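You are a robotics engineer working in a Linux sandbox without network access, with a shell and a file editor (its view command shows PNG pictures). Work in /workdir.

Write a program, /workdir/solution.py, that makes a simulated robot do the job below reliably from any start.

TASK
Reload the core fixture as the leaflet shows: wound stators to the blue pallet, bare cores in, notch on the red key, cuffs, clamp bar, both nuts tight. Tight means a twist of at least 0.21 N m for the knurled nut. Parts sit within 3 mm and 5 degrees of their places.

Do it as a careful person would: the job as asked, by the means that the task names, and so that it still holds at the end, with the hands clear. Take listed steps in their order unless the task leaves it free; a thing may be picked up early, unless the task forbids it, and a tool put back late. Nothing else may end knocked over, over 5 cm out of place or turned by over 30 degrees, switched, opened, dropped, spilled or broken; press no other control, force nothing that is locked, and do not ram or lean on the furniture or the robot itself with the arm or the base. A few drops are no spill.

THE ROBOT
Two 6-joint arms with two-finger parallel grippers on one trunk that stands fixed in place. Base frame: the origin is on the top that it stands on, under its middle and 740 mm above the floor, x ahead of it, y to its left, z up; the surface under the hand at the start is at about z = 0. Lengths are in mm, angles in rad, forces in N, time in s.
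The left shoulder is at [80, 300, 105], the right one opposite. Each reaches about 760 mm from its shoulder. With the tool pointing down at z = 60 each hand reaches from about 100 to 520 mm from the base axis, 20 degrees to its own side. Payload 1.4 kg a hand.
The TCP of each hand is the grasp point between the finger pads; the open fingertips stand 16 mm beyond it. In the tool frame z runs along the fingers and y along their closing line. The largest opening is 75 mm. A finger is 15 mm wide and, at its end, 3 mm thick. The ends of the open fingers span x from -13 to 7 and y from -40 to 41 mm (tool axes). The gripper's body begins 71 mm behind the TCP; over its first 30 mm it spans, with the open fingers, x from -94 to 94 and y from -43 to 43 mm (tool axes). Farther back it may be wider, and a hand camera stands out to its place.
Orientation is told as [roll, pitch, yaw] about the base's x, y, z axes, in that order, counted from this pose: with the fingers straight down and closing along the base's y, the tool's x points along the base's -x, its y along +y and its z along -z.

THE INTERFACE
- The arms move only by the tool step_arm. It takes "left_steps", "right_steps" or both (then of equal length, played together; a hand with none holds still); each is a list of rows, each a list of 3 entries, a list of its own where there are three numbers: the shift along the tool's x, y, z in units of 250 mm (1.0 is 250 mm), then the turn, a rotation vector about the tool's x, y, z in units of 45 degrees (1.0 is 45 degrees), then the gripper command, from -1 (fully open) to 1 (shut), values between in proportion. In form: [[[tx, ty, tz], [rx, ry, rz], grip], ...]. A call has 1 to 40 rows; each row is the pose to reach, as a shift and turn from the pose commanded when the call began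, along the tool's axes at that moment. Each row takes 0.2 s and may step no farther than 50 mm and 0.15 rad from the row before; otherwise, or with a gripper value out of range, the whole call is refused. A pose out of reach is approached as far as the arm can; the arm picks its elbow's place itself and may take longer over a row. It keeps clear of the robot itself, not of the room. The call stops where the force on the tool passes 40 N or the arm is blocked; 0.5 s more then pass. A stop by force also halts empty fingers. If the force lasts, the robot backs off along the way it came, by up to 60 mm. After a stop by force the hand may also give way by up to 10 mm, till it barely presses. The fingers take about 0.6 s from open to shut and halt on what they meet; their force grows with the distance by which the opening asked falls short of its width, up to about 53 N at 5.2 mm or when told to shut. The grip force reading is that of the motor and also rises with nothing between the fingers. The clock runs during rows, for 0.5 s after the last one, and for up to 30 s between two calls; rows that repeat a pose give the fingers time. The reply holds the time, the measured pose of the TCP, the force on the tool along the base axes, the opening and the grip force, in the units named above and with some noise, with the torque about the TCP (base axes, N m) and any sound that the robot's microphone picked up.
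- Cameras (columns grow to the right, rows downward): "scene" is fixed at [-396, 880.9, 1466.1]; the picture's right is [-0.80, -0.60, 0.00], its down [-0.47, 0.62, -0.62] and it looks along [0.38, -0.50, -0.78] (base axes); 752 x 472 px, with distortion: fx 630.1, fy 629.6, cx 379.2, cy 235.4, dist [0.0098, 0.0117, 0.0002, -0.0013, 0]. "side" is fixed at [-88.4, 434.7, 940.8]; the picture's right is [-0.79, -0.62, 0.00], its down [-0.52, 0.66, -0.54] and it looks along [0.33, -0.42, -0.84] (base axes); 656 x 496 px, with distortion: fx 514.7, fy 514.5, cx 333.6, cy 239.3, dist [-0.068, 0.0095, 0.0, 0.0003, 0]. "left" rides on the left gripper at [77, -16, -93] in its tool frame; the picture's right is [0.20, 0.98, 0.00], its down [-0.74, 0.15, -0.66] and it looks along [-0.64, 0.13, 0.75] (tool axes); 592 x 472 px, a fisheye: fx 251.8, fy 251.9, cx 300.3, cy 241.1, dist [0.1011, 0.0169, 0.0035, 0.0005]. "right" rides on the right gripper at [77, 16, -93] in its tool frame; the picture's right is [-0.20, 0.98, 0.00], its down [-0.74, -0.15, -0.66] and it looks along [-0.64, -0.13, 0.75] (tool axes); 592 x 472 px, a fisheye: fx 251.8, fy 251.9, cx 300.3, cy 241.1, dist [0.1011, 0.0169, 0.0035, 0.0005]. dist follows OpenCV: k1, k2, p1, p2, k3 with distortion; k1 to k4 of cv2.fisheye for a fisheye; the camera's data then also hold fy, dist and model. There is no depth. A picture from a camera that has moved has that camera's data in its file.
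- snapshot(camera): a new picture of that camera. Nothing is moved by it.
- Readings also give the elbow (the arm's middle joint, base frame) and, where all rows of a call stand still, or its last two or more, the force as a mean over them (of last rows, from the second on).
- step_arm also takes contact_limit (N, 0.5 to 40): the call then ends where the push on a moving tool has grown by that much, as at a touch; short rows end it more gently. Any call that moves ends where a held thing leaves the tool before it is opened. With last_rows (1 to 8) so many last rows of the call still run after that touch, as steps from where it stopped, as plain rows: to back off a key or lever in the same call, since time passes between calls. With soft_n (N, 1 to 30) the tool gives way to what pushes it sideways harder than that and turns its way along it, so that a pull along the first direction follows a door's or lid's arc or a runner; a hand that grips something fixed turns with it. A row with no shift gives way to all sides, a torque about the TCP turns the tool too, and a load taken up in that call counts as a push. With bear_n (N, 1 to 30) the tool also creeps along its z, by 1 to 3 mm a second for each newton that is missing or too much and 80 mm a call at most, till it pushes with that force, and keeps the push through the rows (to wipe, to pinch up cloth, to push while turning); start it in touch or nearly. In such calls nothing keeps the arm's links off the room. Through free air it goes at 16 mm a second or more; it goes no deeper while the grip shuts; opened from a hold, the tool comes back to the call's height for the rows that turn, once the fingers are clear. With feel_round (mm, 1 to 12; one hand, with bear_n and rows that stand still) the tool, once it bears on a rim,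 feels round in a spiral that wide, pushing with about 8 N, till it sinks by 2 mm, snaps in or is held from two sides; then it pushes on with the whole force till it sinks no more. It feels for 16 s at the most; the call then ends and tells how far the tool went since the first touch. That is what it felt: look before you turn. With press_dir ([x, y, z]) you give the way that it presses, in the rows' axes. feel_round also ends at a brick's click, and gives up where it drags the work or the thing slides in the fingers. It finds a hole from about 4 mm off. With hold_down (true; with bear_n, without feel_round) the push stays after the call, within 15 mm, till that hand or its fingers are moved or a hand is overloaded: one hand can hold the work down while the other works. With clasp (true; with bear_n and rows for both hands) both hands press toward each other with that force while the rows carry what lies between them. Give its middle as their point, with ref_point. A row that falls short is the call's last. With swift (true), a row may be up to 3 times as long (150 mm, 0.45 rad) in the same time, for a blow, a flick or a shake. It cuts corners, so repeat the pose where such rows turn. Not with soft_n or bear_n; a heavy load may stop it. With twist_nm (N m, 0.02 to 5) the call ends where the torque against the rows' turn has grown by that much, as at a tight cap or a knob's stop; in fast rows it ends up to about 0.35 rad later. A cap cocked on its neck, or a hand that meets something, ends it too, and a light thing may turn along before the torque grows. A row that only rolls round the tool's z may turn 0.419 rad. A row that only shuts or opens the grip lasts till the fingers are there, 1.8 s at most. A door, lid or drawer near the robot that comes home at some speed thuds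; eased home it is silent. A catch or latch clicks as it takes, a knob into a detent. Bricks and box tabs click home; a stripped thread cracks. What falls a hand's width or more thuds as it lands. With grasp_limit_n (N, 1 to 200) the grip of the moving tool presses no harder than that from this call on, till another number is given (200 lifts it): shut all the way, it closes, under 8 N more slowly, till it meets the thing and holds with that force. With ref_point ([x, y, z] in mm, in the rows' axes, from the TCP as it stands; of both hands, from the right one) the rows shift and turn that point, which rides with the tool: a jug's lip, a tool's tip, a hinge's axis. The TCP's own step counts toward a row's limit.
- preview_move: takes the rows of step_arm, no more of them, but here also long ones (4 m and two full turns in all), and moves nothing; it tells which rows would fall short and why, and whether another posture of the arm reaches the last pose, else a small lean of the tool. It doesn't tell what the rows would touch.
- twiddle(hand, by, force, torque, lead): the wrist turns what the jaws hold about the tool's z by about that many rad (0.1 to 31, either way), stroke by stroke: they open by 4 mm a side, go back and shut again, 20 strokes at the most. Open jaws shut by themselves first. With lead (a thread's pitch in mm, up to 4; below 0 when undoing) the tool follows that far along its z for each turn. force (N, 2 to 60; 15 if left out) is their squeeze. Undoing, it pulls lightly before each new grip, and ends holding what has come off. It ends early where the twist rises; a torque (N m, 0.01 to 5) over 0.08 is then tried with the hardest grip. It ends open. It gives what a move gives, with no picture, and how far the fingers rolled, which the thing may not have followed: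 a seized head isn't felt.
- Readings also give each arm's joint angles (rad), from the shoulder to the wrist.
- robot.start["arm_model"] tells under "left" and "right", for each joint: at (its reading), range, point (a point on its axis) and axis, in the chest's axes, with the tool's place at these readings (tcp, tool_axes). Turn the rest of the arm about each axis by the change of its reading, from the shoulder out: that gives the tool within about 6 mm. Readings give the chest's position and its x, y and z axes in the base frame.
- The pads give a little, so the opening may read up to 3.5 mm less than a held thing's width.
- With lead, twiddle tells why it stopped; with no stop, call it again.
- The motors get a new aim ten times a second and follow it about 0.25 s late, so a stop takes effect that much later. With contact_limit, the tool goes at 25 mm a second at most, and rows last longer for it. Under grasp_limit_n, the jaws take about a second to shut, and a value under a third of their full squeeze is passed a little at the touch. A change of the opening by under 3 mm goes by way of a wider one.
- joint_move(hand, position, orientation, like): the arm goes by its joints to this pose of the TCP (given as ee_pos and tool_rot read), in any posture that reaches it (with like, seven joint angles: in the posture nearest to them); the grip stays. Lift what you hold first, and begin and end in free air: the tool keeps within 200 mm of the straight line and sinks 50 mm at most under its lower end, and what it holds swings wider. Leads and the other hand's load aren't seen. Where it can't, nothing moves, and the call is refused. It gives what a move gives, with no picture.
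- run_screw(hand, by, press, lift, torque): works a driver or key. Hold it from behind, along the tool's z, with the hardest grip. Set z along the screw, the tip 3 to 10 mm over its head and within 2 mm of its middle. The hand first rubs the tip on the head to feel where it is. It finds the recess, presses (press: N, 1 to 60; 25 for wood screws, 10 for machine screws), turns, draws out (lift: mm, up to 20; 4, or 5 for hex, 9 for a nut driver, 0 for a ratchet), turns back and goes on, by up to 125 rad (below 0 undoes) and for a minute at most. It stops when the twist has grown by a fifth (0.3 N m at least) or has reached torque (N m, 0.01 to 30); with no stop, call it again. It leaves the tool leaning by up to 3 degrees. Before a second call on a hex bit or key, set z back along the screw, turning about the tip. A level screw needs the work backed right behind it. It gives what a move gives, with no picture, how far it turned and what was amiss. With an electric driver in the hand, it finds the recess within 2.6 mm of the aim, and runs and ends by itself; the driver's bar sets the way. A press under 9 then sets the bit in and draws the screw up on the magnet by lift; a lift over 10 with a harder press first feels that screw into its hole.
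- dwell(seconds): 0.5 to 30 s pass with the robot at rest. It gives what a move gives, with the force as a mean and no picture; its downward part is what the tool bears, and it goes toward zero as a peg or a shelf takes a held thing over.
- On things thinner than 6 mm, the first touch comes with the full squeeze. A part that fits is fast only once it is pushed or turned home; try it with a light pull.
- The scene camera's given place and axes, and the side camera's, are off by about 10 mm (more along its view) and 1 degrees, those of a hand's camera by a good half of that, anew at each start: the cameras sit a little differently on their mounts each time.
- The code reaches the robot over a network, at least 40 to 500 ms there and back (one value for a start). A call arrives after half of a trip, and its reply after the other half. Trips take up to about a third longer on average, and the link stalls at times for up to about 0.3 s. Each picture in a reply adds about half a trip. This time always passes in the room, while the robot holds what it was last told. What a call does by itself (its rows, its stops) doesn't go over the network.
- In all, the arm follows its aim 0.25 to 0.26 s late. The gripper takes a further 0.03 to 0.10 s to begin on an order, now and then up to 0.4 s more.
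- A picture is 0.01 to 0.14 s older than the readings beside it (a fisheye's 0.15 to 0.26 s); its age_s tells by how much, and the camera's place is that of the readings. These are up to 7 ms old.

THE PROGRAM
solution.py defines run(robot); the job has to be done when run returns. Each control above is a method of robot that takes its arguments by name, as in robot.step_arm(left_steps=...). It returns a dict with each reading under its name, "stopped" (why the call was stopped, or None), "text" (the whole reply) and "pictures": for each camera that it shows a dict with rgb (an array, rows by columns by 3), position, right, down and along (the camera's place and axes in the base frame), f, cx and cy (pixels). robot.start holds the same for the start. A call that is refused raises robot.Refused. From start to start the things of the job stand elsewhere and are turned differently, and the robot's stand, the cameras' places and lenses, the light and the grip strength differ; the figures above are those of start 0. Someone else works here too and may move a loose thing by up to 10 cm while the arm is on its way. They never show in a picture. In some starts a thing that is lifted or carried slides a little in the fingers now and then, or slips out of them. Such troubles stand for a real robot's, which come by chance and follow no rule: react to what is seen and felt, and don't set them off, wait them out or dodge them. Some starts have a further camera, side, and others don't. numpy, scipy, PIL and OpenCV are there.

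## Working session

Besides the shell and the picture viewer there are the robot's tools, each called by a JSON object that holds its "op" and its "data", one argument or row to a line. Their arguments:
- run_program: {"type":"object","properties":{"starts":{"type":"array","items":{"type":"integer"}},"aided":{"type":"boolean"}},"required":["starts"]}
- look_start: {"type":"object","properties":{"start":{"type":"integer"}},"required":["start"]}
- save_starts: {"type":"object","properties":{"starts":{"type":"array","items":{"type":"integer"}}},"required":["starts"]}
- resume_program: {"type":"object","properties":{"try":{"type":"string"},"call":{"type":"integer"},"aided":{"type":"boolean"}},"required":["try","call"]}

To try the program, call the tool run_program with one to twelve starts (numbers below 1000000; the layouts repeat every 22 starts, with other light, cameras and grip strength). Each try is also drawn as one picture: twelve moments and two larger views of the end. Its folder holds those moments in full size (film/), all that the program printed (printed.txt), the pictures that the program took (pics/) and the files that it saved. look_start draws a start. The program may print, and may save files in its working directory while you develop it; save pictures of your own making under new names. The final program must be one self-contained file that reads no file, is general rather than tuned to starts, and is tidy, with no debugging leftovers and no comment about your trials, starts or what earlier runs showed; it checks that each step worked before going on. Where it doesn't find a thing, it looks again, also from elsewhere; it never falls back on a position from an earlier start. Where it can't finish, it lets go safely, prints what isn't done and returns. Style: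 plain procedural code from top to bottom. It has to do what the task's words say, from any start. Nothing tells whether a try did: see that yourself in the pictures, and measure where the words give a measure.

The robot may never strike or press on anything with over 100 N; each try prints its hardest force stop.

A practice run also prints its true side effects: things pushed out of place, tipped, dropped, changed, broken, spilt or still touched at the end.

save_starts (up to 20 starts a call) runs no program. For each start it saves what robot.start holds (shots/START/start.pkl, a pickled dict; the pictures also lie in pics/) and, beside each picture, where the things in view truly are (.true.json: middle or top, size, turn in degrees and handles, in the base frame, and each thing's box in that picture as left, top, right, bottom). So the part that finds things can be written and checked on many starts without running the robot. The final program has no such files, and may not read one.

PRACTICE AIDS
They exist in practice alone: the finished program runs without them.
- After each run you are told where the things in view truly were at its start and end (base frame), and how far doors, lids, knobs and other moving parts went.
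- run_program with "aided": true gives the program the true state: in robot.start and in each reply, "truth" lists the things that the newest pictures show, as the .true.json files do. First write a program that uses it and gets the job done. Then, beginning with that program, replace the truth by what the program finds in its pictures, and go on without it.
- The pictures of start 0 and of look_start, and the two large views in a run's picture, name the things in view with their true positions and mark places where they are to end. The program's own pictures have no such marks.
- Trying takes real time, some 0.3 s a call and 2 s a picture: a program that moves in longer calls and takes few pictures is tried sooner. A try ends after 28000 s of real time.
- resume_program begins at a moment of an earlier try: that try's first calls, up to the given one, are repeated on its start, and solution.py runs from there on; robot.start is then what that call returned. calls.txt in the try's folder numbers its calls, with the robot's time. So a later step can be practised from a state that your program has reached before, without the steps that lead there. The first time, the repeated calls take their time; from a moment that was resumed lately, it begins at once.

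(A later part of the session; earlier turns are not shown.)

```bash
cd /workdir; sed -n 900,1300p solution.py
```

```text
    def merit(poses):
        return part_merit(kind, views, poses) + len(views) * np.minimum(lowest(kind, poses) + 2, 0)

    poses = scatter(centre, shifts, tilts or (0, 1.6 if kind == "stator" else 0.6), 1000)
    pose, _ = evolve(merit, poses, np.diag([2.5, 2.5, 3, 0.15, 0.15, 0.15]), 8, 200)
    pose, edges = fit_part(kind, pose, views, solids)
    pose, score = rested(kind, pose, quality(kind, pose, views, edges), views, solids, 0, tilts or (0, np.pi))
    return headed(kind, pose, views, pose), score


def track_part(kind, pose, views, solids, spread, least):
    """The pose of a part near where it is thought to be, and how well it fits."""
    spread = np.array(spread, float)

    def merit(poses):
        return part_merit(kind, views, poses) - 0.4 * ((difference(poses, pose) / spread)**2).sum(1)

    steps = np.random.default_rng(0).normal(size=(600, 6)) * spread
    start, _ = evolve(merit, nudge(pose, steps), np.diag(spread / 2), 6, 150)
    found, edges = fit_part(kind, pose, views, solids, spread, start)
    return headed(kind, found, views, pose), quality(kind, found, views, edges, least)


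def search_flat(kind, centre, views, shifts, heading, lean=0.0):
    """The pose of a flat-standing thing near a point, by its edges. The heading is a range of angles."""
    random = np.random.default_rng(0)
    poses = (centre + random.normal(size=(1500, 3)) * [*shifts, 0],
             turn(2, random.uniform(*heading, 1500)) @ turn(1, lean))
    return evolve(lambda poses: part_merit(kind, views, poses), poses, np.diag([3, 3, 0, 0, 0, 0.025]), 6, 150)


def blob(values):
    """The middle and the heading of the long axis of the biggest patch on a map of the bench."""
    _, labels, stats, _ = cv2.connectedComponentsWithStats((values > 0.5).astype(np.uint8))
    if len(stats) < 2 or stats[1:, 4].max() * CELL**2 < 3000:
        return None, 0
    points = BENCH[labels == 1 + stats[1:, 4].argmax()]
    axis = np.linalg.eigh(np.cov(points[:, :2].T))[1][:, 1]
    return points.mean(0), np.arctan2(axis[1], axis[0])


# ---------------------------------------------------------------- what is where

world = {}


def seat_pose(seat):
    kind, number = seat
    return compose(stand_pose(SHAPES[kind]["stand"]), (SHAPES[kind]["seats"][number], np.eye(3)))


def all_solids(without=None):
    """Everything that stands on the bench, but for one part and what is in a hand."""
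    parts = [part for part in world["parts"] if part is not without and not part["hand"]]
    return np.vstack([world["fixed"]] + [solids_of(name, stand_pose(name)) for name in belief["stands"]]
                     + [solids_of(part["kind"], part["pose"]) for part in parts])


def distances(points, solids, reach=1e9):
    """For sets of points: how near each set comes to each solid. Solids beyond the reach are left out."""
    points = points.astype(np.float32)
    flat = points.reshape(-1, 3)
    low, high = flat.min(0, initial=np.inf), flat.max(0, initial=-np.inf)
    for solid in solids.astype(np.float32):
        axes = solid[8:].reshape(3, 3)
        extent = abs(axes) @ (solid[3:6] + solid[6] * np.array([1, 1, 0])) + reach
        if (solid[:3] - extent < high).all() and (solid[:3] + extent > low).all():
            x, y, z = abs(axes.T @ (flat - solid[:3]).T) - solid[3:6, None]
            side = np.hypot(np.maximum(x, 0), np.maximum(y, 0)) + np.minimum(np.maximum(x, y), 0)
            side = np.maximum(side - solid[6], solid[7] - side) if solid[7] else side - solid[6]
            gap = np.hypot(np.maximum(side, 0), np.maximum(z, 0)) + np.minimum(np.maximum(side, z), 0)
            yield gap.reshape(points.shape[:-1])


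def nearest(points, solids, reach=150):
    least = np.full(points.shape[:-1], reach, np.float32)
    for gaps in distances(points, solids, reach):
        np.minimum(least, gaps, out=least)
    return least


def parts_of(kind):
    return [part for part in world["parts"] if part["kind"] == kind]


def likeliest(kind, fits, views, solids):
    """Of several poses with their scores the best one, the score being less where nothing bears the part."""
    return max([(pose, score - unsupported(kind, pose, views, solids) if pose else -1) for pose, score in fits],
               key=lambda fit: fit[1])


def doubt(pose):
    """How much better than usual a find has to fit: far from the fixture, or where one proved false."""
    aside = abs(pose[0][1] - stand_pose("fixture")[0][1])
    return 0.5 * ramp(aside, 520, 610) + 0.15 * sum(norm(pose[0] - ghost) < 20 for ghost in world["ghosts"])


def find_bar(views, solids, height):
    """The bar's pose if it lies level at a height, and how well it fits."""
    centre, heading = blob(votes(views, "brass", height + SHAPES["bar"]["level"]))
    if centre is None or not (views := best_views(views, centre + height * UP, 60, solids)):
        return None, 0
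    pose, _ = search_flat("bar", centre + height * UP, views, (12, 12), heading - np.pi / 2 + np.array([-0.08, 0.08]))
    return fit_part("bar", pose, views, solids, (3, 3, 1 + height / 10, 0.01, 0.01 + height / 800, 0.03))


def masked(view, kind, without=None):
    """A view in which the known parts of a kind's colour, but for one, count as not in clear sight."""
    clear = view["clear"].copy()
    for part in world["parts"]:
        if part is not without and SHAPES[part["kind"]]["colour"] == SHAPES[kind]["colour"]:
            corners = pixels(view, carry(part["pose"], 1.1 * hull_points(part["kind"])))
            cv2.fillConvexPoly(clear, cv2.convexHull(corners.astype(np.int32)), 0)
    return dict(view, clear=clear)


def perches(kind, centre, views, solids):
    """A point over the bench and, for a single view, those before it at which a part may lie on top of something."""
    ray = views[0]["pose"][0] - centre
    line = centre + np.arange(0, 80, 15)[:, None] * ray / ray[2]
    touching = nearest(line[:, None] + hull_points(kind) - 10 * UP, solids).min(1) < 0
    return line[:1 + (len(views) == 1) * (touching * np.arange(len(line))).max()]


def find_round_parts(kind, views, solids):
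    """For each place where a part may be: the poses that fit there, with their scores."""
    shape, radius = SHAPES[kind], SHAPES[kind]["solids"][0][6]
    values = votes([masked(view, kind) for view in views], shape["colour"], shape["level"])
    if shape["colour"]:
        values[values > 0.05] *= nearest(BENCH[values > 0.05] + 20 * UP, world["fixed"]) > 5
        values = cv2.GaussianBlur(values, (0, 0), 0.6 * radius / CELL)
    centres = [centre + (shape["rest"] + 4) * UP
               for centre in peaks(values, WANTED[kind] + 3, 1.6 * radius, 0.14 if shape["colour"] else 0.4)
               if all(norm((centre - part["pose"][0])[:2]) > 1.3 * radius for part in parts_of(kind))]
    return [[search_part(kind, point, views, solids) for point in perches(kind, centre, views, solids)]
            for centre in centres]


def discover(kind, views):
    """Adds the parts of a kind that the views show and that aren't known yet, the likeliest first. Yields each."""
    solids = all_solids()
    if kind == "bar":
        found = [[find_bar(views, solids, height) for height in (0, 38, 72)]]
    else:
        found = find_round_parts(kind, views, solids)
    best = [likeliest(kind, fits, views, solids) for fits in found]
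    best = [(pose, score - doubt(pose)) for pose, score in best if pose]
    for pose, score in sorted(best, key=lambda fit: -fit[1]):
        if score > 0.3 and len(parts_of(kind)) < WANTED[kind] and all(
                norm(pose[0] - part["pose"][0]) > 0.65 * SHAPES[kind]["width"] for part in parts_of(kind)):
            world["parts"].append(dict(kind=kind, pose=pose, score=score, seat=None, hand=None, misses=0, faulty=False,
                                       odd=score < 0.4 or tilt_of(pose) > 0.7, inspected=False))
            yield world["parts"][-1]


def find_pallet(views):
    """Adds the blue pallet to the belief. False if it isn't found."""
    centre, _ = blob(votes(views, "blue", 8))
    if centre is None or not (views := best_views(views, centre, 50, NO_SOLIDS)):
        return False
    pose, _ = search_flat("pallet", centre, views, (4, 4), (-np.pi / 4, np.pi / 4))
    index = STAND_INDEX["pallet"] + np.arange(3)
    belief["mean"][index] = *pose[0][:2], heading_of(pose)
    belief["cov"][index, index] = np.array([3, 3, 0.03])**2
    belief["stands"].append("pallet")
    return fit_part("pallet", pose, views)[1] > 0.35


def find_obstacle(kind, views, centre, lean, least):
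    """The solids of the leaflet's board or of the tray, if its edges show with some least merit near a point."""
    if not (views := best_views(views, centre - [60, 0, 0], 110, NO_SOLIDS)):
        return NO_SOLIDS
    poses = [search_flat(kind, centre + [x, y, 0], views, (25, 45), (-0.2, 0.2), lean)
             for x in (-30, 30) for y in (-70, 70)]
    pose, merit = max(poses, key=lambda item: item[1])
    return solids_of(kind, pose) if merit > least else NO_SOLIDS


def map_clutter(views):
    """How far each point of the bench is from anything unknown that shows edges in every view."""
    least = np.full(BENCH.shape[:2], 1e4, np.float32)
    for view in views:
        spots = pixels(view, BENCH + 10 * UP)
        energy = sample(cv2.dilate(norm(view["flow"].astype(np.float32)), np.ones((5, 5))), spots)
        near = (sample(view["clear"], spots) > 0) & (norm(BENCH - view["pose"][0]) < 520)
        least[near] = np.minimum(least, energy)[near]
    busy = least > 170
    busy[busy] = nearest(BENCH[busy] + 8 * UP, all_solids()) > 12
    world["room"] = cv2.distanceTransform((~busy).astype(np.uint8), cv2.DIST_L2, 5) * CELL


def room_at(points):
    return sample(world["room"], ((points - BENCH[0, 0]) / CELL)[..., 1::-1])


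def map_bench(views):
    """Calibrates the arms and finds the stands, the obstacles and the parts."""
    if not calibrate(views):
        return False
    world.update(parts=[], ghosts=[], fixed=placed_solids((np.zeros(3), np.eye(3)), ROBOT_SOLIDS))
    for hand in HANDS:
        own = [view for view in views if view["hand"] == hand]
        world[hand] = np.median([np.median(chroma(view["rgb"])[view["clear"] > 0][::9], 0) for view in own], 0)
    for view in views:
        aim_view(view)
        add_colours(view, world[view["hand"]])
    if not find_pallet(views):
        return False
    belief["cov"] *= 2
    for view in views:
        localise(view)
    dots = [sum(sample(view["red"], pixels(view, carry(stand_pose("fixture"), NESTS + [x, 0, 38]))).sum()
                for view in views) for x in (32.5, -32.5)]
    belief["mean"][STAND_INDEX["fixture"] + 2] += np.pi * (dots[1] > dots[0])
    for kind, offset, lean, least in (("leaflet", [280, 50, 5], 0.528, 12), ("tray", [55, 280, 0], 0, 50)):
        solids = find_obstacle(kind, views, stand_pose("fixture")[0] + offset, lean, least)
        world["fixed"] = np.vstack([world["fixed"], solids])
    for kind in WANTED:
        list(discover(kind, views))
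    map_clutter(views)
    return True


# ---------------------------------------------------------------- moving the arms

FRICTION = np.array([0.004, 0.008, 0.014, 0.0105, 0.0095, 0.011])
FRICTION_BY_REACH = np.array([0, 2.8, 0, 6, 15, 0]) * 1e-5
STIFFNESS = np.array([80, 80, 80, 10, 10, 10]) * 1000.0
TUCKED = np.array([0.0, -0.1, 1.65, 1.3, np.pi / 2, 0.0])
PARKED = TUCKED - [0.8, 0, 0, 0, 0, 0]
arms = {}


def note_readings(reply):
    for hand in HANDS:
        rot = Rotation.from_euler("xyz", reply[hand + "_tool_rot"]).as_matrix() @ TOOL_DOWN
        arms[hand].update(joints=chain_angles(hand, (np.array(reply[hand + "_ee_pos"]), rot)),
                          width=reply[hand + "_gripper_width"])


def reset_arms(robot):
    """An arm's aim is its commanded joint angles, its way how each joint moved last, from -1 to 1."""
    for hand in HANDS:
        arms[hand] = dict(way=np.zeros(6), opening=75, part=None, hold=None, adrift=True, blocked=[])
    note_readings(robot.start)
    for arm in arms.values():
        arm["aim"] = arm["joints"]


def load_of(hand):
    return SHAPES[arms[hand]["part"]["kind"]]["weight"] if arms[hand]["part"] else 0.0


def true_joints(hand):
    return corrected(hand, arms[hand]["joints"], arms[hand]["way"], load_of(hand))


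def tool_pose(hand):
    return forward(hand, true_joints(hand))[0]


def sag(hand, q):
    """What the joints have to be told beyond their place to bear the held part."""
    return jacobian(hand, q, np.zeros(3))[2] * load_of(hand) / STIFFNESS


def friction(hand, q):
    """What the joints have to be told beyond their place to move at all."""
    return FRICTION + FRICTION_BY_REACH * abs(jacobian(hand, q, GRIPPER_MIDDLE)[2])


def joint_room(hand, q):
    """How far the joints are from their limits and the elbow from being straight."""
    q = q - arm_numbers(hand, OFFSET)
    room = np.minimum(q - JOINT_LOW, JOINT_HIGH - q).min(-1)
    return np.nan_to_num(np.minimum(room, q[..., 2] - 0.45), nan=-1.0)


def body_room(hand, q):
    """How far the gripper is from where the robot stops it short of its own body."""
    mirror, (tool, points, axes) = np.array([1, -SIDE[hand], 1]), chain(hand, q - arm_numbers(hand, OFFSET))
    balls, shoulder, elbow = carry(tool, GUARD_BALLS[:, :3] * mirror), points[..., 1:2, :], points[..., 2:3, :]
    upper_arm = shoulder, elbow - 28 * cross(axes[..., 1:2, :], unit(elbow - shoulder)), 45
    gaps = []
    for start, end, radius in [(rod[:3] * mirror, rod[3:6] * mirror, rod[6]) for rod in GUARD_RODS] + [upper_arm]:
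        share = np.clip(((balls - start) * (end - start)).sum(-1) / norm(end - start)**2, 0, 1)
        gaps.append(norm(balls - start - share[..., None] * (end - start)) - GUARD_BALLS[:, 3] - radius)
    return np.nan_to_num(np.min(gaps, (0, -1)), nan=-99)


def back_off(robot, hand):
    """Shifts a gripper that was stopped short of the robot's own body a little away from it."""
    arm, (position, rot) = arms[hand], tool_pose(hand)
    shifts = 15 * unit(np.mgrid[-1:2, -1:2, 0:2].reshape(3, -1).T + 0.1 * UP)
    rooms = body_room(hand, inverse(hand, (position + shifts, np.tile(rot, (len(shifts), 1, 1)))))
    for shift in shifts[np.argsort(-rooms)[:10:2]]:
        row = [(shift @ rot / 250).tolist(), [0, 0, 0], 1 - arm["opening"] / 37.5]
        reply = robot.step_arm(**{hand + "_steps": [row]})
        note_readings(reply)
        if "out of reach" not in reply["text"]:
            break


def command(robot, hand, aims, pace=30):
    """Plays joint aims in rows no longer than the pace. Gives the reply, or None if the arm was stopped."""
    arm, rows = arms[hand], []
    for start, end in zip([arm["aim"]] + aims, aims):
        (places, rots), _, _ = chain(hand, np.linspace(start, end, 9))
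        swing = norm(to_vector(rots[1:] @ np.swapaxes(rots[:-1], 1, 2))).max()
        stride = norm(np.diff(places, axis=0)).max()
        rows += list(np.linspace(start, end, 2 + int(8 * max(stride / pace, swing / 0.14)))[1:])
    rows.append(rows[-1])
    for chunk in np.array_split(rows, 1 + len(rows) // 40):
        shifts, rots = compose(invert(chain(hand, arm["aim"])[0]), chain(hand, chunk)[0])
        steps = [[shift.tolist(), spin.tolist(), float(1 - arm["opening"] / 37.5)]
                 for shift, spin in zip(shifts / 250, to_vector(rots) / (np.pi / 4))]
        reply = robot.step_arm(**{hand + "_steps": steps})
        note_readings(reply)
        arm["aim"] = chunk[-1]
        if reply["stopped"] or "out of reach" in reply["text"]:
            if "would meet" in reply["text"]:
                back_off(robot, hand)
            arm["blocked"].append(aims[-1])
            for halted in arms.values() if reply["stopped"] else [arm]:
                halted.update(aim=halted["joints"], adrift=True)
            return None
    return reply


def aims_for(hand, route):
    """Joint aims that make up for the joints' errors, their friction and the load along a route."""
    arm, aims = arms[hand], []
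    for start, end in zip([true_joints(hand)] + route, route):
        arm["way"] = np.clip(arm["way"] + (end - start) / 0.004, -1, 1)
        error = joint_error(hand, end, arm["way"], load_of(hand))
        aims.append(end - error + friction(hand, end) * arm["way"] + sag(hand, end))
    return aims


def follow(robot, hand, route, pace=30):
    return None if np.isnan(route).any() else command(robot, hand, aims_for(hand, route), pace)


def wrist_step(hand, hold, goal):
    """The turns of the shoulder and the wrist that bring a held thing to a goal's place and heading."""
    now = compose(tool_pose(hand), hold)
    error = np.r_[goal[0] - now[0], 100 * to_vector(goal[1] @ now[1].T)[2]]
    gains = jacobian(hand, true_joints(hand), hold[0])[[0, 1, 2, 5]] * [0, 1, 0, 1, 1, 1] * [[1], [1], [1], [100]]
    return np.linalg.solve(gains.T @ gains + 100 * np.eye(6), gains.T @ error)


def steer(robot, hand, hold, goal, least):
    """Corrects what is left after a move. The light joints do it, each if it is off by more than its least."""
    arm, push = arms[hand], np.full(6, 0.85)
    for _ in range(5):
        step, before = wrist_step(hand, hold, goal), arm["joints"]
        step[abs(step) < least] = 0
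        if not step.any():
            return True
        arm["way"] = np.clip(arm["way"] + step / 0.004, -1, 1)
        beyond = np.sign(step) * push * friction(hand, before) + sag(hand, before)
        if not command(robot, hand, [before + step + beyond]):
            return False
        push = np.where(abs(arm["joints"] - before) < 0.3 * abs(step), push + 0.2, 0.85)
    return True


def set_opening(robot, hand, opening):
    arms[hand]["opening"] = opening
    command(robot, hand, [arms[hand]["aim"]] * 3)
    return arms[hand]["width"]


def regain_aim(robot, hand):
    """After a stop the commanded pose is known only roughly. This sets it anew, in free air."""
    arm = arms[hand]
    position, rot = chain(hand, arm["aim"])[0]
    try:
        note_readings(robot.joint_move(hand=hand, position=position.tolist(),
                                       orientation=Rotation.from_matrix(rot @ TOOL_DOWN).as_euler("xyz").tolist()))
        arm["adrift"] = False
    except robot.Refused:
        pass


def lifted(hand, q, height):
    """Joint angles with the tool higher, and leaning outward as far as the arm needs for that."""
    (position, rot), _, axes = forward(hand, q)
    leans, upward = np.arange(0, 0.9, 0.02)[:, None], unit(UP - rot[2, 1] * rot[:, 1])
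    options = np.vstack([inverse(hand, (position + height * upward, from_vector(-leans * axes[1]) @ rot)), q])
    return options[np.argmax(np.minimum(joint_room(hand, options), min(0.06, joint_room(hand, q))))]


def gripper_points(hand, width):
    """Points on the fingers, on the way of their tips as they shut, on the gripper's body, the camera and the wrist."""
    finger = []
    for z in (16, 9, 0, -13, -26, -39, -52):
        back = z - 19
        finger += [(x, np.interp(z, (-52, -13, 16), (24, 7, 2)), z) for x in np.linspace(back, 8, 2 - back // 14)]
        finger.append((back, 0, z))
    body = [(x, y, z) for x, z in ((-94, -58), (-62, -58), (-26, -66), (8, -66), (-94, -101)) for y in (-43, 0, 43)]
```

```bash
cd /workdir; sed -n 1300,1700p solution.py
```

```text
    body = [(x, y, z) for x, z in ((-94, -58), (-62, -58), (-26, -66), (8, -66), (-94, -101)) for y in (-43, 0, 43)]
    camera = [(x, y - 16 * SIDE[hand], z) for x, z in ((40, -95), (65, -82), (88, -82), (108, -100), (108, -125))
              for y in (-20, 0, 20)]
    wrist = [circle(42, z, WRIST[0], spacing=99)[::2, :3] for z in (-130, -180, -240)]
    finger += [(x, y, 16) for x in (-3, 8) for y in (-3, -6)]
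    return np.vstack([finger_points(np.array(finger), sign, width) for sign in (1, -1)] + [body, camera] + wrist)


def crowding(hand, route, points, solids):
    """A cost for the length of a route and for how near the points on the tool come to things."""
    steps = np.vstack([np.linspace(a, b, 2 + int(abs(b - a) @ [12, 12, 10, 7, 5, 4]))[1:]
                       for a, b in zip(route, route[1:])])
    places = carry(forward(hand, steps)[0], points)
    gaps = np.minimum(nearest(places, solids, 30), places[..., 2] - 25 * (room_at(places) < 15)).min(1)
    return (np.maximum(24 - np.minimum(gaps, body_room(hand, steps) + 8), 0)**2).sum() / 20 + len(steps) / 5


def travel(robot, hand, goal, opening=None):
    """Takes the arm to these joint angles over whatever is in between."""
    arm = arms[hand]
    if arm["adrift"]:
        regain_aim(robot, hand)
    start, arm["opening"] = true_joints(hand), arm["opening"] if opening is None else opening
    points, solids = gripper_points(hand, max(arm["width"], arm["opening"])), all_solids()
    if arm["part"]:
        points = np.vstack([points, carry(arm["hold"], hull_points(arm["part"]["kind"]))])
    routes = [[start, goal]]
    for height, tuck in ((30, 0), (60, 0), (95, 0), (40, 0.35), (80, 0.35), (40, 0.7), (80, 0.7), (60, 1)):
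        first, last = lifted(hand, start, height), lifted(hand, goal, height)
        inner = [q + tuck * (TUCKED - q) * [0, 1, 1, 1, 1, 0] for q in (first, last)]
        routes.append([start, first, *inner[:2 * bool(tuck)], last, goal])
    return follow(robot, hand, min(routes, key=lambda route: crowding(hand, route, points, solids))[1:])


def park(robot, hand):
    if abs(true_joints(hand)[:4] - PARKED[:4]).max() > 0.15:
        travel(robot, hand, PARKED)


def take_turn(robot, hand, goal, opening):
    """Has the other arm make way, then takes this one to the joint angles."""
    park(robot, HANDS[1 - HANDS.index(hand)])
    return travel(robot, hand, goal, opening)


def rise(robot, hand, height):
    q = true_joints(hand)
    return follow(robot, hand, [lifted(hand, q, share * height) for share in (0.3, 0.6, 1)], 12)


def take_view(robot, hand):
    arm = arms[hand]
    view = make_view(robot.snapshot(camera=hand)["pictures"][hand])
    view.update(hand=hand, joints=arm["joints"], way=arm["way"], load=load_of(hand), width=arm["width"])
    return view


def look(robot, hand):
    """A new view from a hand's camera, which also keeps the arm's calibration true."""
    arm, view = arms[hand], take_view(robot, hand)
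    mask_gripper(view, mount_pose(hand))
    add_colours(view, world[hand])
    held = solids_of(arm["part"]["kind"], compose(tool_pose(hand), arm["hold"])) if arm["part"] else NO_SOLIDS
    lying = [solids_of(part["kind"], part["pose"]) for part in world["parts"] if not part["hand"]]
    localise(view, np.vstack([held] + lying))
    for part in world["parts"]:
        if part["seat"]:
            part["pose"] = seat_pose(part["seat"])
    return view


# The survey's tool poses for the right arm: bearing and distance from its foot, height, roll, sideways lean.
SURVEY = [(-0.5, 270, 200, -1.9, 0.4), (0.0, 350, 230, -1.9, 0.4), (0.55, 300, 210, -1.9, 0.4),
          (1.0, 270, 200, -1.9, 0.4), (1.1, 250, 200, 1.9, -0.4), (0.5, 330, 230, 1.9, -0.4),
          (-0.15, 370, 230, 1.9, -0.4), (-0.7, 330, 230, 1.9, -0.4)]


def survey(robot, shift):
    """Views of the whole bench from high up, by one arm after the other. All bearings are shifted by an angle."""
    views = []
    reset_belief()
    for hand in HANDS:
        arms[hand]["opening"] = 75
        follow(robot, hand, [lifted(hand, true_joints(hand), 70)])
        regain_aim(robot, hand)
        follow(robot, hand, [PARKED])
    for hand in HANDS:
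        mirror = -SIDE[hand]
        for bearing, distance, height, roll, lean in SURVEY:
            swing = turn(2, mirror * (bearing + shift))
            pose = (swing @ [distance, 0, height] + [60, -300 * mirror, 0],
                    swing @ turn(1, -0.3) @ turn(0, mirror * lean) @ turn(2, mirror * roll) @ TOOL_DOWN)
            follow(robot, hand, [inverse(hand, pose)], 40)
            views.append(take_view(robot, hand))
        follow(robot, hand, [PARKED], 40)
    return views


# ---------------------------------------------------------------- planning

PAD = np.array([0.0, 0.0, 10.0])
YAWS = np.arange(36) * np.pi / 18
PITCHES = np.arange(-31, 32) * 0.1
HANDOVER_COST = 14
COST_LIMIT = 70


def grasps(kind):
    """The tool's poses in a part's frame, by yaw about the part's axis and pitch about the closing line."""
    grip, middle = SHAPES[kind]["grip"], SHAPES[kind]["solids"][0][2]
    rot = turn(2, YAWS)[:, None] @ turn(1, PITCHES) @ TOOL_DOWN
    return np.interp(abs(PITCHES), (1.1, 2.1), (grip, 2 * middle - grip))[:, None] * UP - rot @ PAD, rot


def closeness(places, solids, margins=0.0):
    """A cost that grows steeply as sets of points come near solids, the bench or unknown clutter."""
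    gaps = [(gap - margins).min(-1) for gap in distances(places, solids, 25)]
    clutter = (ramp(-room_at(places), -14, -4) * ramp(-places[..., 2], -50, -25)).max(-1)
    return np.exp(np.minimum(4 - np.array(gaps + [99 + clutter]), 30) / 2.5).sum(0) + 4 * clutter


def tool_costs(hand, tools, opening, solids, spare=0):
    """How hard it is to have the open gripper at each of these poses, with some room to spare."""
    points, q = gripper_points(hand, opening), inverse(hand, tools)
    margins, room = spare + 7 * ramp(-points[:, 2], 0, 60), joint_room(hand, q)
    floor = (carry(tools, points)[..., 2] - margins).min(-1)
    costs, usable = np.full(room.shape, np.inf), (room > 0.05) & (floor > 0) & (tools[1][..., 2, 2] < -0.3)
    if usable.any():
        places = carry((tools[0][usable], tools[1][usable]), points)
        above = inverse(hand, (tools[0][usable] + 40 * UP, tools[1][usable]))
        guard = np.minimum(body_room(hand, q[usable]), body_room(hand, np.where(np.isnan(above), q[usable], above)) + 3)
        costs[usable] = (closeness(places, solids, margins) + 70 * ramp(-guard, -18, 2)**2
                         + sum(20 * np.exp(-(norm(q[usable] - failed) / 0.35)**2) for failed in arms[hand]["blocked"]))
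    slant = 1 + tools[1][..., 2, 2]
    return costs + np.exp(np.minimum(4 - floor, 30) / 2.5) + 3 * ramp(-room, -0.3, -0.05)**2 + 4 * slant


def grasp_costs(hand, kind, pose, solids):
    return tool_costs(hand, compose(pose, grasps(kind)), SHAPES[kind]["opening"], solids)


def viewpoint(target, sight, distance):
    """A hand and its joint angles for a clear look at a point from about a direction, and how far off that is."""
    random, solids, options = np.random.default_rng(0), all_solids(), []
    yaw, pitch, roll, stretch = random.uniform(-1, 1, (4, 1500))
    rot = turn(2, np.pi * yaw) @ turn(1, pitch) @ turn(0, 0.6 * roll) @ TOOL_DOWN
    for hand in HANDS:
        eye, axes = mount_pose(hand)
        ray = rot @ axes @ unit(np.array([0, -0.3, 1]))
        tools = target - distance * (1 + 0.2 * stretch[:, None]) * ray - rot @ eye, rot
        q, off = inverse(hand, tools), np.arccos(np.clip(-ray @ sight, -1, 1))
        costs = tool_costs(hand, tools, 75, solids, 20) + 30 * off**2 + 2 * norm(np.nan_to_num(q) - true_joints(hand))
        options.append((costs.min(), hand, q[costs.argmin()], off[costs.argmin()]))
    cost, *best = min(options, key=lambda option: option[0])
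    return best if cost < COST_LIMIT else None


def turned(costs):
    """Grasp costs for each turn of the part about the vertical."""
    return costs[(np.arange(36)[:, None] + np.arange(36)) % 36]


def loose_parts(kind=None):
    return [part for part in world["parts"] if not part["seat"] and kind in (None, part["kind"])]


def gap_between(part, kind, pose):
    return nearest(carry(part["pose"], hull_points(part["kind"])), solids_of(kind, pose)).min()


def stroke_for(hand, seat, hold):
    """The headings along the longest clockwise turn that a hand can give a nut on its stud."""
    poses = np.tile(seat_pose(seat)[0], (36, 1)), turn(2, YAWS)
    free = tool_costs(hand, compose(poses, invert(hold)), SHAPES["nut"]["opening"], all_solids()) < 5
    lengths = np.cumprod(free[(np.arange(36)[:, None] - np.arange(36)) % 36], 1).sum(1)
    return YAWS[lengths.argmax()] - np.arange(0, YAWS[max(lengths.max() - 1, 3)], 0.13)


def seat_costs(hand, seat, part):
    """Grasp costs at a seat, for each turn of the part that fits it."""
    kind, pose = seat[0], seat_pose(seat)
    blocked = any(gap_between(other, kind, pose) < 0 for other in loose_parts() if other is not part)
    costs = turned(grasp_costs(hand, kind, pose, all_solids(part))) + 6 * PITCHES**2 + 200 * blocked
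    costs[np.arange(36) % (36 // SHAPES[kind]["alike"]) > 0] = np.inf
    if kind == "nut":
        span = np.ptp(stroke_for(hand, seat, (SHAPES[kind]["grip"] * UP + PAD, TOOL_DOWN)))
        costs[..., (abs(PITCHES) > 0.01) | (span < 1)] = np.inf
        costs += 30 / span - 7
    return costs


def free_spots(part, target):
    """Roomy points of the bench, the ones on the way from the part to the target first."""
    points, found = BENCH[65:250:5, 140:640:5].reshape(-1, 3), []
    room = np.minimum(nearest(points + 8 * UP, all_solids(part)), room_at(points))
    merit = np.minimum(room, 95) - 0.08 * (norm(points - part["pose"][0]) + norm(points - target))
    merit[room < SHAPES[part["kind"]]["width"] / 2 + 16] = -np.inf
    while len(found) < 12 and merit.max() > -np.inf:
        found.append(points[merit.argmax()])
        merit[norm(points - found[-1]) < 65] = -np.inf
    return found


def make_plan(part, hand, yaw, pitch, goal, seat, cost):
    position, rot = grasps(part["kind"])
    hold = invert((position[yaw, pitch], rot[yaw, pitch]))
    return dict(part=part, hand=hand, hold=hold, goal=goal, seat=seat, cost=cost)


def direct_plan(part, picks, seat, places):
    """The best way to take a part straight to a seat."""
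    costs = np.array([picks[hand] + places[hand] for hand in HANDS])
    side, spin, yaw, pitch = np.unravel_index(costs.argmin(), costs.shape)
    goal = compose(seat_pose(seat), (np.zeros(3), turn(2, YAWS[spin])))
    return make_plan(part, HANDS[side], yaw, pitch, goal, seat, costs.min())


def release_cost(tilt):
    """The cost of letting a part go at a tilt, from which it should come to stand or to lie on its side."""
    return np.interp(abs(tilt), (0, 0.2, 0.41, 0.5, 1.2, 1.29, 1.55, 1.91, 2), (0, 1.6, 6.6, 200, 200, 15, 8, 26, 200))


def spot_costs(kind, spot, side, solids, onward):
    """For a part standing on a spot, or lying on one or the other side: the costs of grasps there and of going on."""
    shape = SHAPES[kind]
    pose = spot + (shape["width"] / 2 - shape["grip"] if side else shape["rest"]) * UP, np.eye(3)
    there = {hand: turned(grasp_costs(hand, kind, pose, solids)) for hand in HANDS}
    if side:
        either = np.min([(costs, np.roll(costs[..., ::-1], 18, 0)) for costs in there.values()], (0, 1))
        pitches = abs(PITCHES - side * np.pi / 2)
        return there, (either + np.where(pitches < 1.2, 4 * pitches**2, np.inf)).min(-1)
    later = closeness(carry((pose[0], turn(2, YAWS)), hull_points(kind)), solids, 5)
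    if onward:
        later = later + np.min([(there[hand] + onward[hand]).min((1, 2)) for hand in HANDS], 0)
    return there, later[:, None]


def indirect_plan(part, picks, target, onward):
    """The best way to put a part on a free spot, given the grasp costs for its way on from there.

    A part that lies on its side or upside down may be laid on its side, to be stood up with the next grasp.
    """
    kind, solids, best = part["kind"], all_solids(part), dict(cost=np.inf)
    tilts = PITCHES - PITCHES[:, None]
    for side in (0, 1, -1) if tilt_of(part["pose"]) > 1 else (0,):
        releases = np.where(np.rint(tilts / (np.pi / 2)) == side, release_cost(tilts), np.inf)
        releases += HANDOVER_COST * (side and tilt_of(part["pose"]) < 2)
        for spot in free_spots(part, target):
            there, later = spot_costs(kind, spot, side, solids, onward)
            for hand in HANDS:
                holds = picks[hand][:, :, None] + releases
                costs = holds.min(1) + there[hand] + later[..., None] + HANDOVER_COST
                if costs.min() < best["cost"]:
                    spin, yaw, final = np.unravel_index(costs.argmin(), costs.shape)
                    pitch = holds[yaw, :, final].argmin()
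                    rot = turn(2, YAWS[spin] + YAWS[yaw]) @ turn(1, tilts[pitch, final]) @ turn(2, -YAWS[yaw])
                    best = make_plan(part, hand, yaw, pitch, resting(kind, (spot, rot)), None, costs.min())
    return best


def pick_costs(part, settled=None, added=NO_SOLIDS):
    """Grasp costs for a part where it lies, maybe with solids added. A settled hand would rather stay as it is."""
    kind, solids = part["kind"], np.vstack([all_solids(part), added])
    swept = closeness(carry(part["pose"], hull_points(kind))[None] + 25 * UP, solids, -6)[0]
    costs = {hand: grasp_costs(hand, kind, part["pose"], solids) + min(swept, 30) for hand in HANDS}
    if settled:
        likeness = (compose(part["pose"], grasps(kind))[1] * tool_pose(settled)[1]).sum((-1, -2))
        costs[settled] = costs[settled] - 5 * ramp(likeness, 2.5, 3)
    return costs


def cheapest(costs):
    return min(costs[hand].min() for hand in HANDS)


def free_seats(kind):
    taken = [part["seat"] for part in world["parts"]]
    return [(kind, number) for number in range(WANTED[kind]) if (kind, number) not in taken]


def plan_part(part, seat, settled=None):
    """The best next move for a part on its way to a seat, or with no seat out of the way."""
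    picks = pick_costs(part, settled)
    if not seat:
        return indirect_plan(part, picks, part["pose"][0], None)
    places = {hand: seat_costs(hand, seat, part) for hand in HANDS}
    best = direct_plan(part, picks, seat, places)
    if part["kind"] == "nut" and tilt_of(part["pose"]) > 0.15:
        best["cost"] += 30
    if best["cost"] > HANDOVER_COST + 8 + cheapest(picks):
        onward = {hand: places[hand].min(0) for hand in HANDS}
        best = min(best, indirect_plan(part, picks, seat_pose(seat)[0], onward), key=lambda plan: plan["cost"])
    return best


def easiest_goal(hand, poses, extra=0):
    """Of many poses for the held part, the one that the hand reaches best, or None."""
    arm = arms[hand]
    costs = tool_costs(hand, compose(poses, invert(arm["hold"])), SHAPES[arm["part"]["kind"]]["opening"], all_solids())
    costs = costs + extra + 2 * norm(to_vector(poses[1] @ compose(tool_pose(hand), arm["hold"])[1].T))
    return (poses[0][costs.argmin()], poses[1][costs.argmin()]) if costs.min() < COST_LIMIT else None


def spare_goal(hand):
    """A pose in which the hand can set down the part that it holds, on a free spot or where it was; or None."""
    part, pose = arms[hand]["part"], compose(tool_pose(hand), arms[hand]["hold"])
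    closing = arms[hand]["hold"][1][1]
    squared = turn(2, np.arctan2(closing[0], closing[1]))
    rots = [turn(2, yaw) @ turn(1, tilt) @ squared
            for yaw in YAWS[::2] for tilt in (0, -0.2, 0.2, -0.4, 0.4, -1.5, 1.5)]
    spots = free_spots(dict(part, pose=pose), pose[0])
    options = [resting(part["kind"], (spot, rot)) for spot in spots for rot in rots]
    poses = [np.array(column) for column in zip(part["pose"], *options)]
    crowded = closeness(carry(poses, hull_points(part["kind"])), all_solids(), 3)
    return easiest_goal(hand, poses, np.r_[10, (crowded + release_cost(tilt_of(poses)))[1:]])


def choose_move(kind):
    """Pairs the loose parts of a kind with the free seats, and gives the pair that is easiest now."""
    parts, seats = loose_parts(kind), free_seats(kind)
    costs = np.zeros((len(parts), len(seats)))
    for row, part in enumerate(parts):
        picks = pick_costs(part)
        least = min(cheapest(picks), COST_LIMIT)
        for column, seat in enumerate(seats):
            places = {hand: seat_costs(hand, seat, part) for hand in HANDS}
            detour = least + HANDOVER_COST + 8 + min(cheapest(places), COST_LIMIT)
            costs[row, column] = min(direct_plan(part, picks, seat, places)["cost"], detour) + 10 * part["misses"]
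    row, column = min(zip(*linear_sum_assignment(costs)), key=lambda pair: costs[pair])
    return parts[row], seats[column]


# ---------------------------------------------------------------- looking for parts

def forget(part):
    world["parts"] = [other for other in world["parts"] if other is not part]


def look_at(robot, target, sight, distance, leeway=1.0):
    """A view of a point from about a direction, or None if no hand gets within the leeway of that."""
    choice = viewpoint(target, unit(sight), distance)
    if not choice or choice[2] > leeway:
        return None
    take_turn(robot, choice[0], choice[1], 75)
    return look(robot, choice[0])


def leads_seen(pose, views):
    """How much more clearly than need be the views show leads on a stator's top; zero if none faces it."""
    return max([lead_marks(pose, view) - 0.11 for view in views if shows_top(pose, view) > 0.55], default=0)


def top_up(kind, pose, views):
    """A pose with the part's top as z: a stator's is the end with the leads, a core is alike at both ends."""
    ends = sorted([pose, upended(pose)], key=tilt_of)
    if kind == "stator":
        return max(ends, key=lambda end: leads_seen(end, views))
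    return ends[0] if kind == "core" else pose


def examine(part, views):
    """Sets a part's pose to what fits several views best, whichever way up that is."""
    kind, solids, before = part["kind"], all_solids(part), part["pose"]
    views = [masked(view, kind, part) for view in views]
    fits = [track_part(kind, before, views, solids, (5, 5, 5, 0.03, 0.06, 0.03), 0)]
    if kind != "bar":
        fits += [search_part(kind, before[0], views, solids, (6, 6, 8), tilts)
                 for tilts in ((0, 0.8), (0.8, 2.3), (2.3, np.pi))]
    pose, part["score"] = likeliest(kind, fits, views, solids)
    if part["score"] > 0.2:
        part["pose"] = headed(kind, top_up(kind, pose, views), views, before)


def inspect(robot, part):
    """Looks at a part from three sides, its ends first, to learn how it lies. False, and forgotten, if it is gone."""
    views, tried = [], [0 * UP]
    while len(views) < 3 and len(tried) < 5 and (len(views) < 2 or part["score"] > 0.12):
        axis = part["pose"][1][:, 2] * np.copysign(1, part["pose"][1][2, 2])
        around = turn(2, np.arctan2(axis[1], axis[0]) + np.pi * np.array([1, 0.5, 1.5, 0]))[..., 0]
        sights = unit(np.vstack([axis, around]) + 0.8 * UP)
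        tried.append(sights[np.argmin((sights @ np.transpose(tried)).max(1) + [-0.3, -0.25, 0, 0, 0])])
        if view := look_at(robot, part["pose"][0], tried[-1], 190, 0.55):
            views.append(view)
            examine(part, views)
    part["inspected"] = True
    if part["score"] < 0.25:
        world["ghosts"].append(part["pose"][0])
        forget(part)
    return part["score"] >= 0.25


def find_new(robot, kind, view):
    """Whether a view shows one more part of a kind that an inspection bears out."""
    return bool(view) and any(inspect(robot, part) for part in discover(kind, [view]))


def search(robot, kind, targets, sight=UP):
    """Looks at one point of the bench after the other till one more part of a kind is found."""
    return any(find_new(robot, kind, look_at(robot, target * [1, 1, 0], sight, 270)) for target in targets)
```

```bash
cd /workdir; sed -n 1700,2070p solution.py
```

```text
def search_bench(robot, kind):
    """Searches the whole bench from above, then from either side."""
    middle = stand_pose("fixture")[0] * [0, 1, 0]
    rows = [middle + [x, y, 0] for y in (-380, -130, 130, 380) for x in (190, 430)]
    return any(search(robot, kind, rows[::order], np.array(sight))
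               for order, sight in ((1, [0, 0, 1]), (-1, [-0.2, 0.5, 1]), (1, [-0.2, -0.5, 1])))


def search_near(robot, part, view=None):
    """Gives a part up as not being where it was thought, and looks for it round there."""
    forget(part)
    if not find_new(robot, part["kind"], view):
        search(robot, part["kind"], part["pose"][0] + [[0, 0, 0], [40, 80, 0], [-40, -80, 0]])


def find_again(part, view):
    """Updates a part's pose from a close view, keeping the way it lies. False if the part isn't there."""
    kind, solids, before = part["kind"], all_solids(part), part["pose"]
    spread = (4, 4, 2, 0.015, 0.015, 0.04) if kind == "bar" else (5, 5, 2.5, 0.1, 0.1, 0.1)
    before = before[0] - min(0, lowest(kind, before)) * UP, before[1]
    tilts = tilt_of(before) - 0.6, tilt_of(before) + 0.6
    pose, score = track_part(kind, before, [view], solids, spread, 0.6)
    if kind != "bar":
        pose, score = rested(kind, pose, score, [view], solids, 0.6, tilts)
    if kind != "bar" and score < 0.6:
        other, fit = search_part(kind, before[0], [masked(view, kind, part)], solids, (8, 8, 6), tilts)
        if other and fit - unsupported(kind, other, [view], solids) > score + 0.05:
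            pose, score = other, fit
    part["score"] = score
    if score < 0.3:
        return part["inspected"] and score > 0.15
    pose = headed(kind, pose if pose[1][:, 2] @ before[1][:, 2] > 0 else upended(pose), [view], before)
    part.update(pose=pose, odd=score < 0.4 or tilt_of(pose) > 0.7 or kind == "stator" and leads_seen(pose, [view]) < 0)
    return True


def check_on(robot, hand, part):
    """Looks at a part from over it. If it isn't there, looks for it elsewhere and gives False."""
    view = look(robot, hand)
    if find_again(part, view):
        return True
    search_near(robot, part, view)
    return False


# ---------------------------------------------------------------- picking

HOVER = 50
GRIP_LEAST = np.array([9, 0.008, 9, 0.008, 0.012, 0.06])


def joints_for(hand, pose, hold):
    return inverse(hand, compose(pose, invert(hold)))


def held_pose(hand):
    return compose(tool_pose(hand), arms[hand]["hold"])


def holding(hand):
    return abs(arms[hand]["width"] + 1 - SHAPES[arms[hand]["part"]["kind"]]["width"]) < 5


def approach(robot, part, seat):
    """Brings a hand over a part and looks at it from there. Gives the plan for it, or None."""
    settled = None
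    for _ in range(6):
        if not part["inspected"] and (part["odd"] or part["misses"]):
            settled = None
            if not inspect(robot, part):
                search_near(robot, part)
                return None
        plan = plan_part(part, seat, settled)
        if plan["cost"] > COST_LIMIT + 15 * part["misses"]:
            return None
        hand = plan["hand"]
        hover = lifted(hand, joints_for(hand, part["pose"], plan["hold"]), HOVER)
        if hand == settled and abs(hover - true_joints(hand)) @ [350, 350, 300, 100, 70, 50] < 50:
            return plan
        settled = hand if take_turn(robot, hand, hover, SHAPES[part["kind"]]["opening"]) else None
        if settled and not check_on(robot, hand, part):
            return None
    return None


def let_go(robot, hand, pose):
    """Opens the fingers and lifts them clear of a part, which is then thought to be at a pose."""
    arm, part = arms[hand], arms[hand]["part"]
    part.update(hand=None, pose=pose, inspected=False)
    arm["part"] = None
    set_opening(robot, hand, SHAPES[part["kind"]]["opening"])
    rise(robot, hand, HOVER)


def pick(robot, plan):
    """Grips a part from the hover and lifts it. False if it isn't in the hand then, or not alone."""
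    hand, part, hold = plan["hand"], plan["part"], plan["hold"]
    arm, q = arms[hand], joints_for(hand, part["pose"], hold)
    if not (follow(robot, hand, [lifted(hand, q, HOVER - 8)])
            and follow(robot, hand, [lifted(hand, q, height) for height in (28, 14, 0)], 10)
            and norm(compose(tool_pose(hand), hold)[0] - part["pose"][0]) < 10
            and steer(robot, hand, hold, part["pose"], GRIP_LEAST)):
        arm["blocked"].append(q)
        rise(robot, hand, HOVER)
        return False
    hold = compose(invert(tool_pose(hand)), part["pose"])[0] * [1, 0, 1], hold[1]
    alone = set_opening(robot, hand, 0) < SHAPES[part["kind"]]["width"] + 1.2 + 0.6 * part["misses"]
    part["hand"] = hand
    arm.update(part=part, hold=hold)
    if not alone:
        arm["blocked"].append(q)
    if not (alone and holding(hand) and rise(robot, hand, 40) and holding(hand)):
        let_go(robot, hand, part["pose"])
        check_on(robot, hand, part)
        return False
    return True


# ---------------------------------------------------------------- placing

NUT_LEAD = 1.25 / (2 * np.pi)
NUT_RUN = 36
TIGHT = 0.33


def measure_hold(robot, hand):
    """Looks at the held part and at what is under it, and updates how the part sits in the hand."""
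    arm, view = arms[hand], look(robot, hand)
    kind, inside = arm["part"]["kind"], dict(view, pose=mount_pose(hand), clear=view["lit"])
    before = arm["hold"][0] * [1, 0, 1], arm["hold"][1]
    spread = (1.5, 1, 1.5, 0.02, 0.03, 0.05) if kind == "nut" else (3, 1, 3, 0.02, 0.07, 0.05)
    hold, score = track_part(kind, before, [inside], NO_SOLIDS, spread, 1)
    if score < 0.5:
        wider = track_part(kind, before, [inside], NO_SOLIDS, (7, 1, 7, 0.04, 0.25, 0.12), 1)
        hold, score = wider if wider[1] > score + 0.04 else (hold, score)
    arm["part"]["score"] = score
    if score > 0.25:
        arm["hold"] = hold


def bring(robot, hand, goal, height):
    """Carries the held part to a height over a goal and measures it there. False if it doesn't get there."""
    for _ in range(3):
        before = arms[hand]["hold"]
        q = joints_for(hand, goal, before)
        if joint_room(hand, q) < 0 or not travel(robot, hand, lifted(hand, q, height)) or not holding(hand):
            return False
        measure_hold(robot, hand)
        if norm(difference(arms[hand]["hold"], before) * [1, 1, 1, 50, 50, 50]) < 8:
            break
    return joint_room(hand, joints_for(hand, goal, arms[hand]["hold"])) > 0


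def wobble(robot, hand, goal, bearing):
    """Lowers the held part into its seat, circling and leaning, so that its low edge finds the way in."""
    hold, shape = arms[hand]["hold"], SHAPES[arms[hand]["part"]["kind"]]
    heights = np.r_[np.linspace(5, -5, 32) + shape["entry"], np.linspace(shape["entry"] - 5, shape["depth"], 9)[1:]]
    angles, share = np.arange(40) * np.pi / 4, np.clip(np.linspace(39 / 8, 0, 40), 0, 1)[:, None]
    lean = np.tile(shape["lean"] * np.array([np.sin(bearing), -np.cos(bearing)]), (40, 1))
    steps = share * np.c_[shape["circle"] * np.cos(angles), shape["circle"] * np.sin(angles), 0 * angles,
                          lean, shape["swing"] * np.sin(0.7 * angles)]
    route = joints_for(hand, nudge(goal, steps + heights[:, None] * np.eye(6)[2]), hold)
    return (joint_room(hand, route).min() > -0.05 and follow(robot, hand, [lifted(hand, route[0], 6), route[0]], 8)
            and follow(robot, hand, list(route)))


def is_seated(part, view):
    """Whether a view shows a part as it is meant to stand. If not, its pose is set to what the view shows."""
    pose, score = track_part(part["kind"], part["pose"], [view], all_solids(part), (2, 2, 3, 0.06, 0.06, 0.02), 1)
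    off = difference(pose, part["pose"])
    if score > 0.33 and norm(off[:2]) < 3 and -4 < off[2] < 2 and norm(off[3:5]) < 0.07 and abs(off[5]) < 0.07:
        return True
    find_again(part, view)
    return False


def turn_nut(robot, hand, seat, hold, heights, headings, pace=30):
    """Takes a hand through the poses that it has with a nut at these heights over its seat and these headings."""
    poses = seat_pose(seat)[0] + (heights + 0 * headings)[:, None] * UP, turn(2, headings)
    return follow(robot, hand, list(joints_for(hand, poses, hold)), pace)


def start_nut(robot, hand, seat, headings):
    """Gives the held nut its first turn on the stud. False if it then comes off at a light pull."""
    hold = arms[hand]["hold"]
    if not turn_nut(robot, hand, seat, hold, SHAPES["nut"]["depth"], headings):
        return not holding(hand)
    low = held_pose(hand)[0][2]
    if not turn_nut(robot, hand, seat, hold, 14, headings[-1:], 3):
        return True
    if held_pose(hand)[0][2] > low + 3.5 and holding(hand):
        return False
    turn_nut(robot, hand, seat, hold, 6, headings[-1:], 3)
    return True


def regrip_nut(robot, hand, seat, hold, height, headings):
    """Opens the fingers, goes back to the start of the stroke and shuts them. False if no nut is in them then."""
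    set_opening(robot, hand, SHAPES["nut"]["opening"])
    now = np.cos(headings - heading_of(compose(tool_pose(hand), hold))).argmax()
    if arms[hand]["adrift"] or not turn_nut(robot, hand, seat, hold, height, headings[now::-1]):
        rise(robot, hand, HOVER)
        q = joints_for(hand, (seat_pose(seat)[0], turn(2, headings[0])), hold)
        if not travel(robot, hand, lifted(hand, q, HOVER)):
            return False
        look(robot, hand)
        turn_nut(robot, hand, seat, hold, height + np.array([28, 14, 0]), headings[[0, 0, 0]], 10)
    set_opening(robot, hand, 0)
    return holding(hand)


def tighten(robot, hand, seat, hold):
    """Runs a started nut down, in short pieces near its seat, till the wrist's twist tells twice that it is tight."""
    headings = stroke_for(hand, seat, hold)
    span, idle, strained, misses = headings[0] - headings[-1], [], 0, 0
    turned = span
    while turned < 1.6 * NUT_RUN and misses < 4:
        heights = np.maximum(NUT_RUN - turned + headings - headings[0], 0) * NUT_LEAD
        if not regrip_nut(robot, hand, seat, hold, heights[0], headings):
            misses += 2
            arms[hand]["adrift"] = True
            continue
        careful = turned + span > NUT_RUN - 2 or misses or strained
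        for piece in np.array_split(np.arange(1, len(headings)), len(headings) // 3 if careful else 1):
            reply = turn_nut(robot, hand, seat, hold, heights[piece], headings[piece])
            if not reply:
                misses += 1
                break
            twist = reply[hand + "_wrist_torque"][2]
            strained = strained + 1 if twist > TIGHT + min(np.median(idle or [1]), 0.15) else 0
            if strained == 2:
                return True
            idle.append(twist)
        turned += span
    return False


def insert(robot, plan):
    """Tries to get the held part down into its seat, or a nut onto its thread. Gives the seated pose, or None."""
    hand, seat, kind = plan["hand"], plan["seat"], plan["part"]["kind"]
    spin = compose(invert(seat_pose(seat)), plan["goal"])
    for attempt in range(4):
        if kind == "nut":
            headings = stroke_for(hand, seat, arms[hand]["hold"])
            spin = np.zeros(3), turn(2, headings[0] - heading_of(seat_pose(seat)))
        if bring(robot, hand, compose(seat_pose(seat), spin), SHAPES[kind]["entry"] + 24):
            goal = compose(seat_pose(seat), spin)
            if kind == "nut" and arms[hand]["hold"][1][2, 2] > -0.985:
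                break
            if (wobble(robot, hand, goal, heading_of(seat_pose(seat)) + (0, 1.6, -1.6, 0)[attempt])
                    and held_pose(hand)[0][2] < goal[0][2] + SHAPES[kind]["home"]
                    and (kind != "nut" or start_nut(robot, hand, seat, headings))):
                return goal
            rise(robot, hand, SHAPES[kind]["entry"] + 15)
            arms[hand]["adrift"] = True
        elif holding(hand):
            rots = turn(2, YAWS[::36 // SHAPES[kind]["alike"]])
            goal = easiest_goal(hand, compose(seat_pose(seat), (np.zeros((len(rots), 3)), rots)))
            if not goal:
                break
            spin = compose(invert(seat_pose(seat)), goal)
        if not holding(hand):
            break
    return None


def set_down(robot, hand, goal):
    """Stands the held part on the bench, at the goal or else on another free spot."""
    arm, part = arms[hand], arms[hand]["part"]
    for _ in range(3):
        goal = goal or spare_goal(hand)
        if goal and bring(robot, hand, goal, 30) or not holding(hand):
            break
        goal = None
    if not holding(hand):
        return False
    goal = goal or resting(part["kind"], (held_pose(hand)[0] * [1, 1, 0], held_pose(hand)[1]))
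    q = joints_for(hand, (goal[0] - 3 * UP, goal[1]), arm["hold"])
    follow(robot, hand, [lifted(hand, q, 12), q], 6)
    upright = np.r_[goal[0][:2], SHAPES[part["kind"]]["rest"]], turn(2, heading_of(goal))
    let_go(robot, hand, upright if tilt_of(goal) < 0.5 else goal)
    check_on(robot, hand, part)
    return True


def deliver(robot, plan):
    """Takes the held part to its seat and checks it there, or else sets it down. True if it went as planned."""
    hand, part, seat = plan["hand"], plan["part"], plan["seat"]
    if seat and (goal := insert(robot, plan)):
        tight = part["kind"] == "nut" and tighten(robot, hand, seat, plan["hold"])
        let_go(robot, hand, goal)
        view = look(robot, hand)
        part["pose"] = seat_pose(seat)[0], goal[1]
        seated = is_seated(part, view)
        if part["kind"] != "nut":
            part["seat"] = seat if seated else None
        elif tight or part["score"] > 0.3 and norm((part["pose"][0] - goal[0])[:2]) < 4:
            part.update(seat=seat, faulty=not (tight and seated))
        return bool(part["seat"])
    if holding(hand) and set_down(robot, hand, None if seat else plan["goal"]):
        return not seat
    let_go(robot, hand, held_pose(hand))
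    search_near(robot, part)
    return False


# ---------------------------------------------------------------- the job

def move_part(robot, part, seat):
    plan = approach(robot, part, seat)
    return bool(plan) and pick(robot, plan) and deliver(robot, plan)


def make_room(robot, part, seat):
    """Moves aside the loose part that crowds another part or its seat the most."""
    others = [(min(gap_between(other, part["kind"], pose) for pose in (part["pose"], seat_pose(seat))), other)
              for other in loose_parts() if other is not part and other["kind"] != "bar"]
    gap, other = min(others, key=lambda item: item[0], default=(99, None))
    return gap < 25 and move_part(robot, other, None)


def clear_ahead(robot, kind):
    """Moves aside the other parts that would be boxed in once the seats of a kind are filled."""
    filled = np.vstack([solids_of(kind, seat_pose(seat)) for seat in free_seats(kind)])
    for part in loose_parts():
        if part["kind"] != kind and cheapest(pick_costs(part, None, filled)) > max(20, cheapest(pick_costs(part)) + 5):
            move_part(robot, part, None)


def fill_seats(robot, kind):
    """Puts all parts of a kind in their seats. False if that fails."""
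    clear_ahead(robot, kind)
    for _ in range(3 * WANTED[kind] + 10):
        if len(parts_of(kind)) < WANTED[kind]:
            search_bench(robot, kind)
        if not loose_parts(kind):
            break
        part, seat = choose_move(kind)
        if not move_part(robot, part, seat) and any(other is part for other in world["parts"]):
            part.update(misses=part["misses"] + 1, inspected=False)
            for arm in arms.values():
                arm["adrift"] = True
            if part["misses"] == 2:
                make_room(robot, part, seat)
            if part["misses"] == 4:
                world["ghosts"].append(part["pose"][0])
                search_near(robot, part)
    return not free_seats(kind) and not any(part["faulty"] for part in parts_of(kind))


STEPS = {"stator": "wound stators onto the pallet", "core": "bare cores into the fixture",
         "cuff": "cuffs onto the cores", "bar": "clamp bar onto the studs", "nut": "both nuts tight"}


def run(robot):
    """Maps the bench, then does the steps in their order, each only once the one before it is complete."""
    prepare_shapes()
    reset_arms(robot)
    if not any(map_bench(survey(robot, shift)) for shift in (0, -0.15, -0.3)):
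        print("Nothing is done: the fixture or the pallet was not found.")
        return
    steps = list(STEPS)
    while steps and fill_seats(robot, steps[0]):
        steps.pop(0)
    for hand in HANDS:
        park(robot, hand)
    print("Not done: " + "; ".join(STEPS[kind] for kind in steps) + "." if steps else "The fixture is reloaded.")
```

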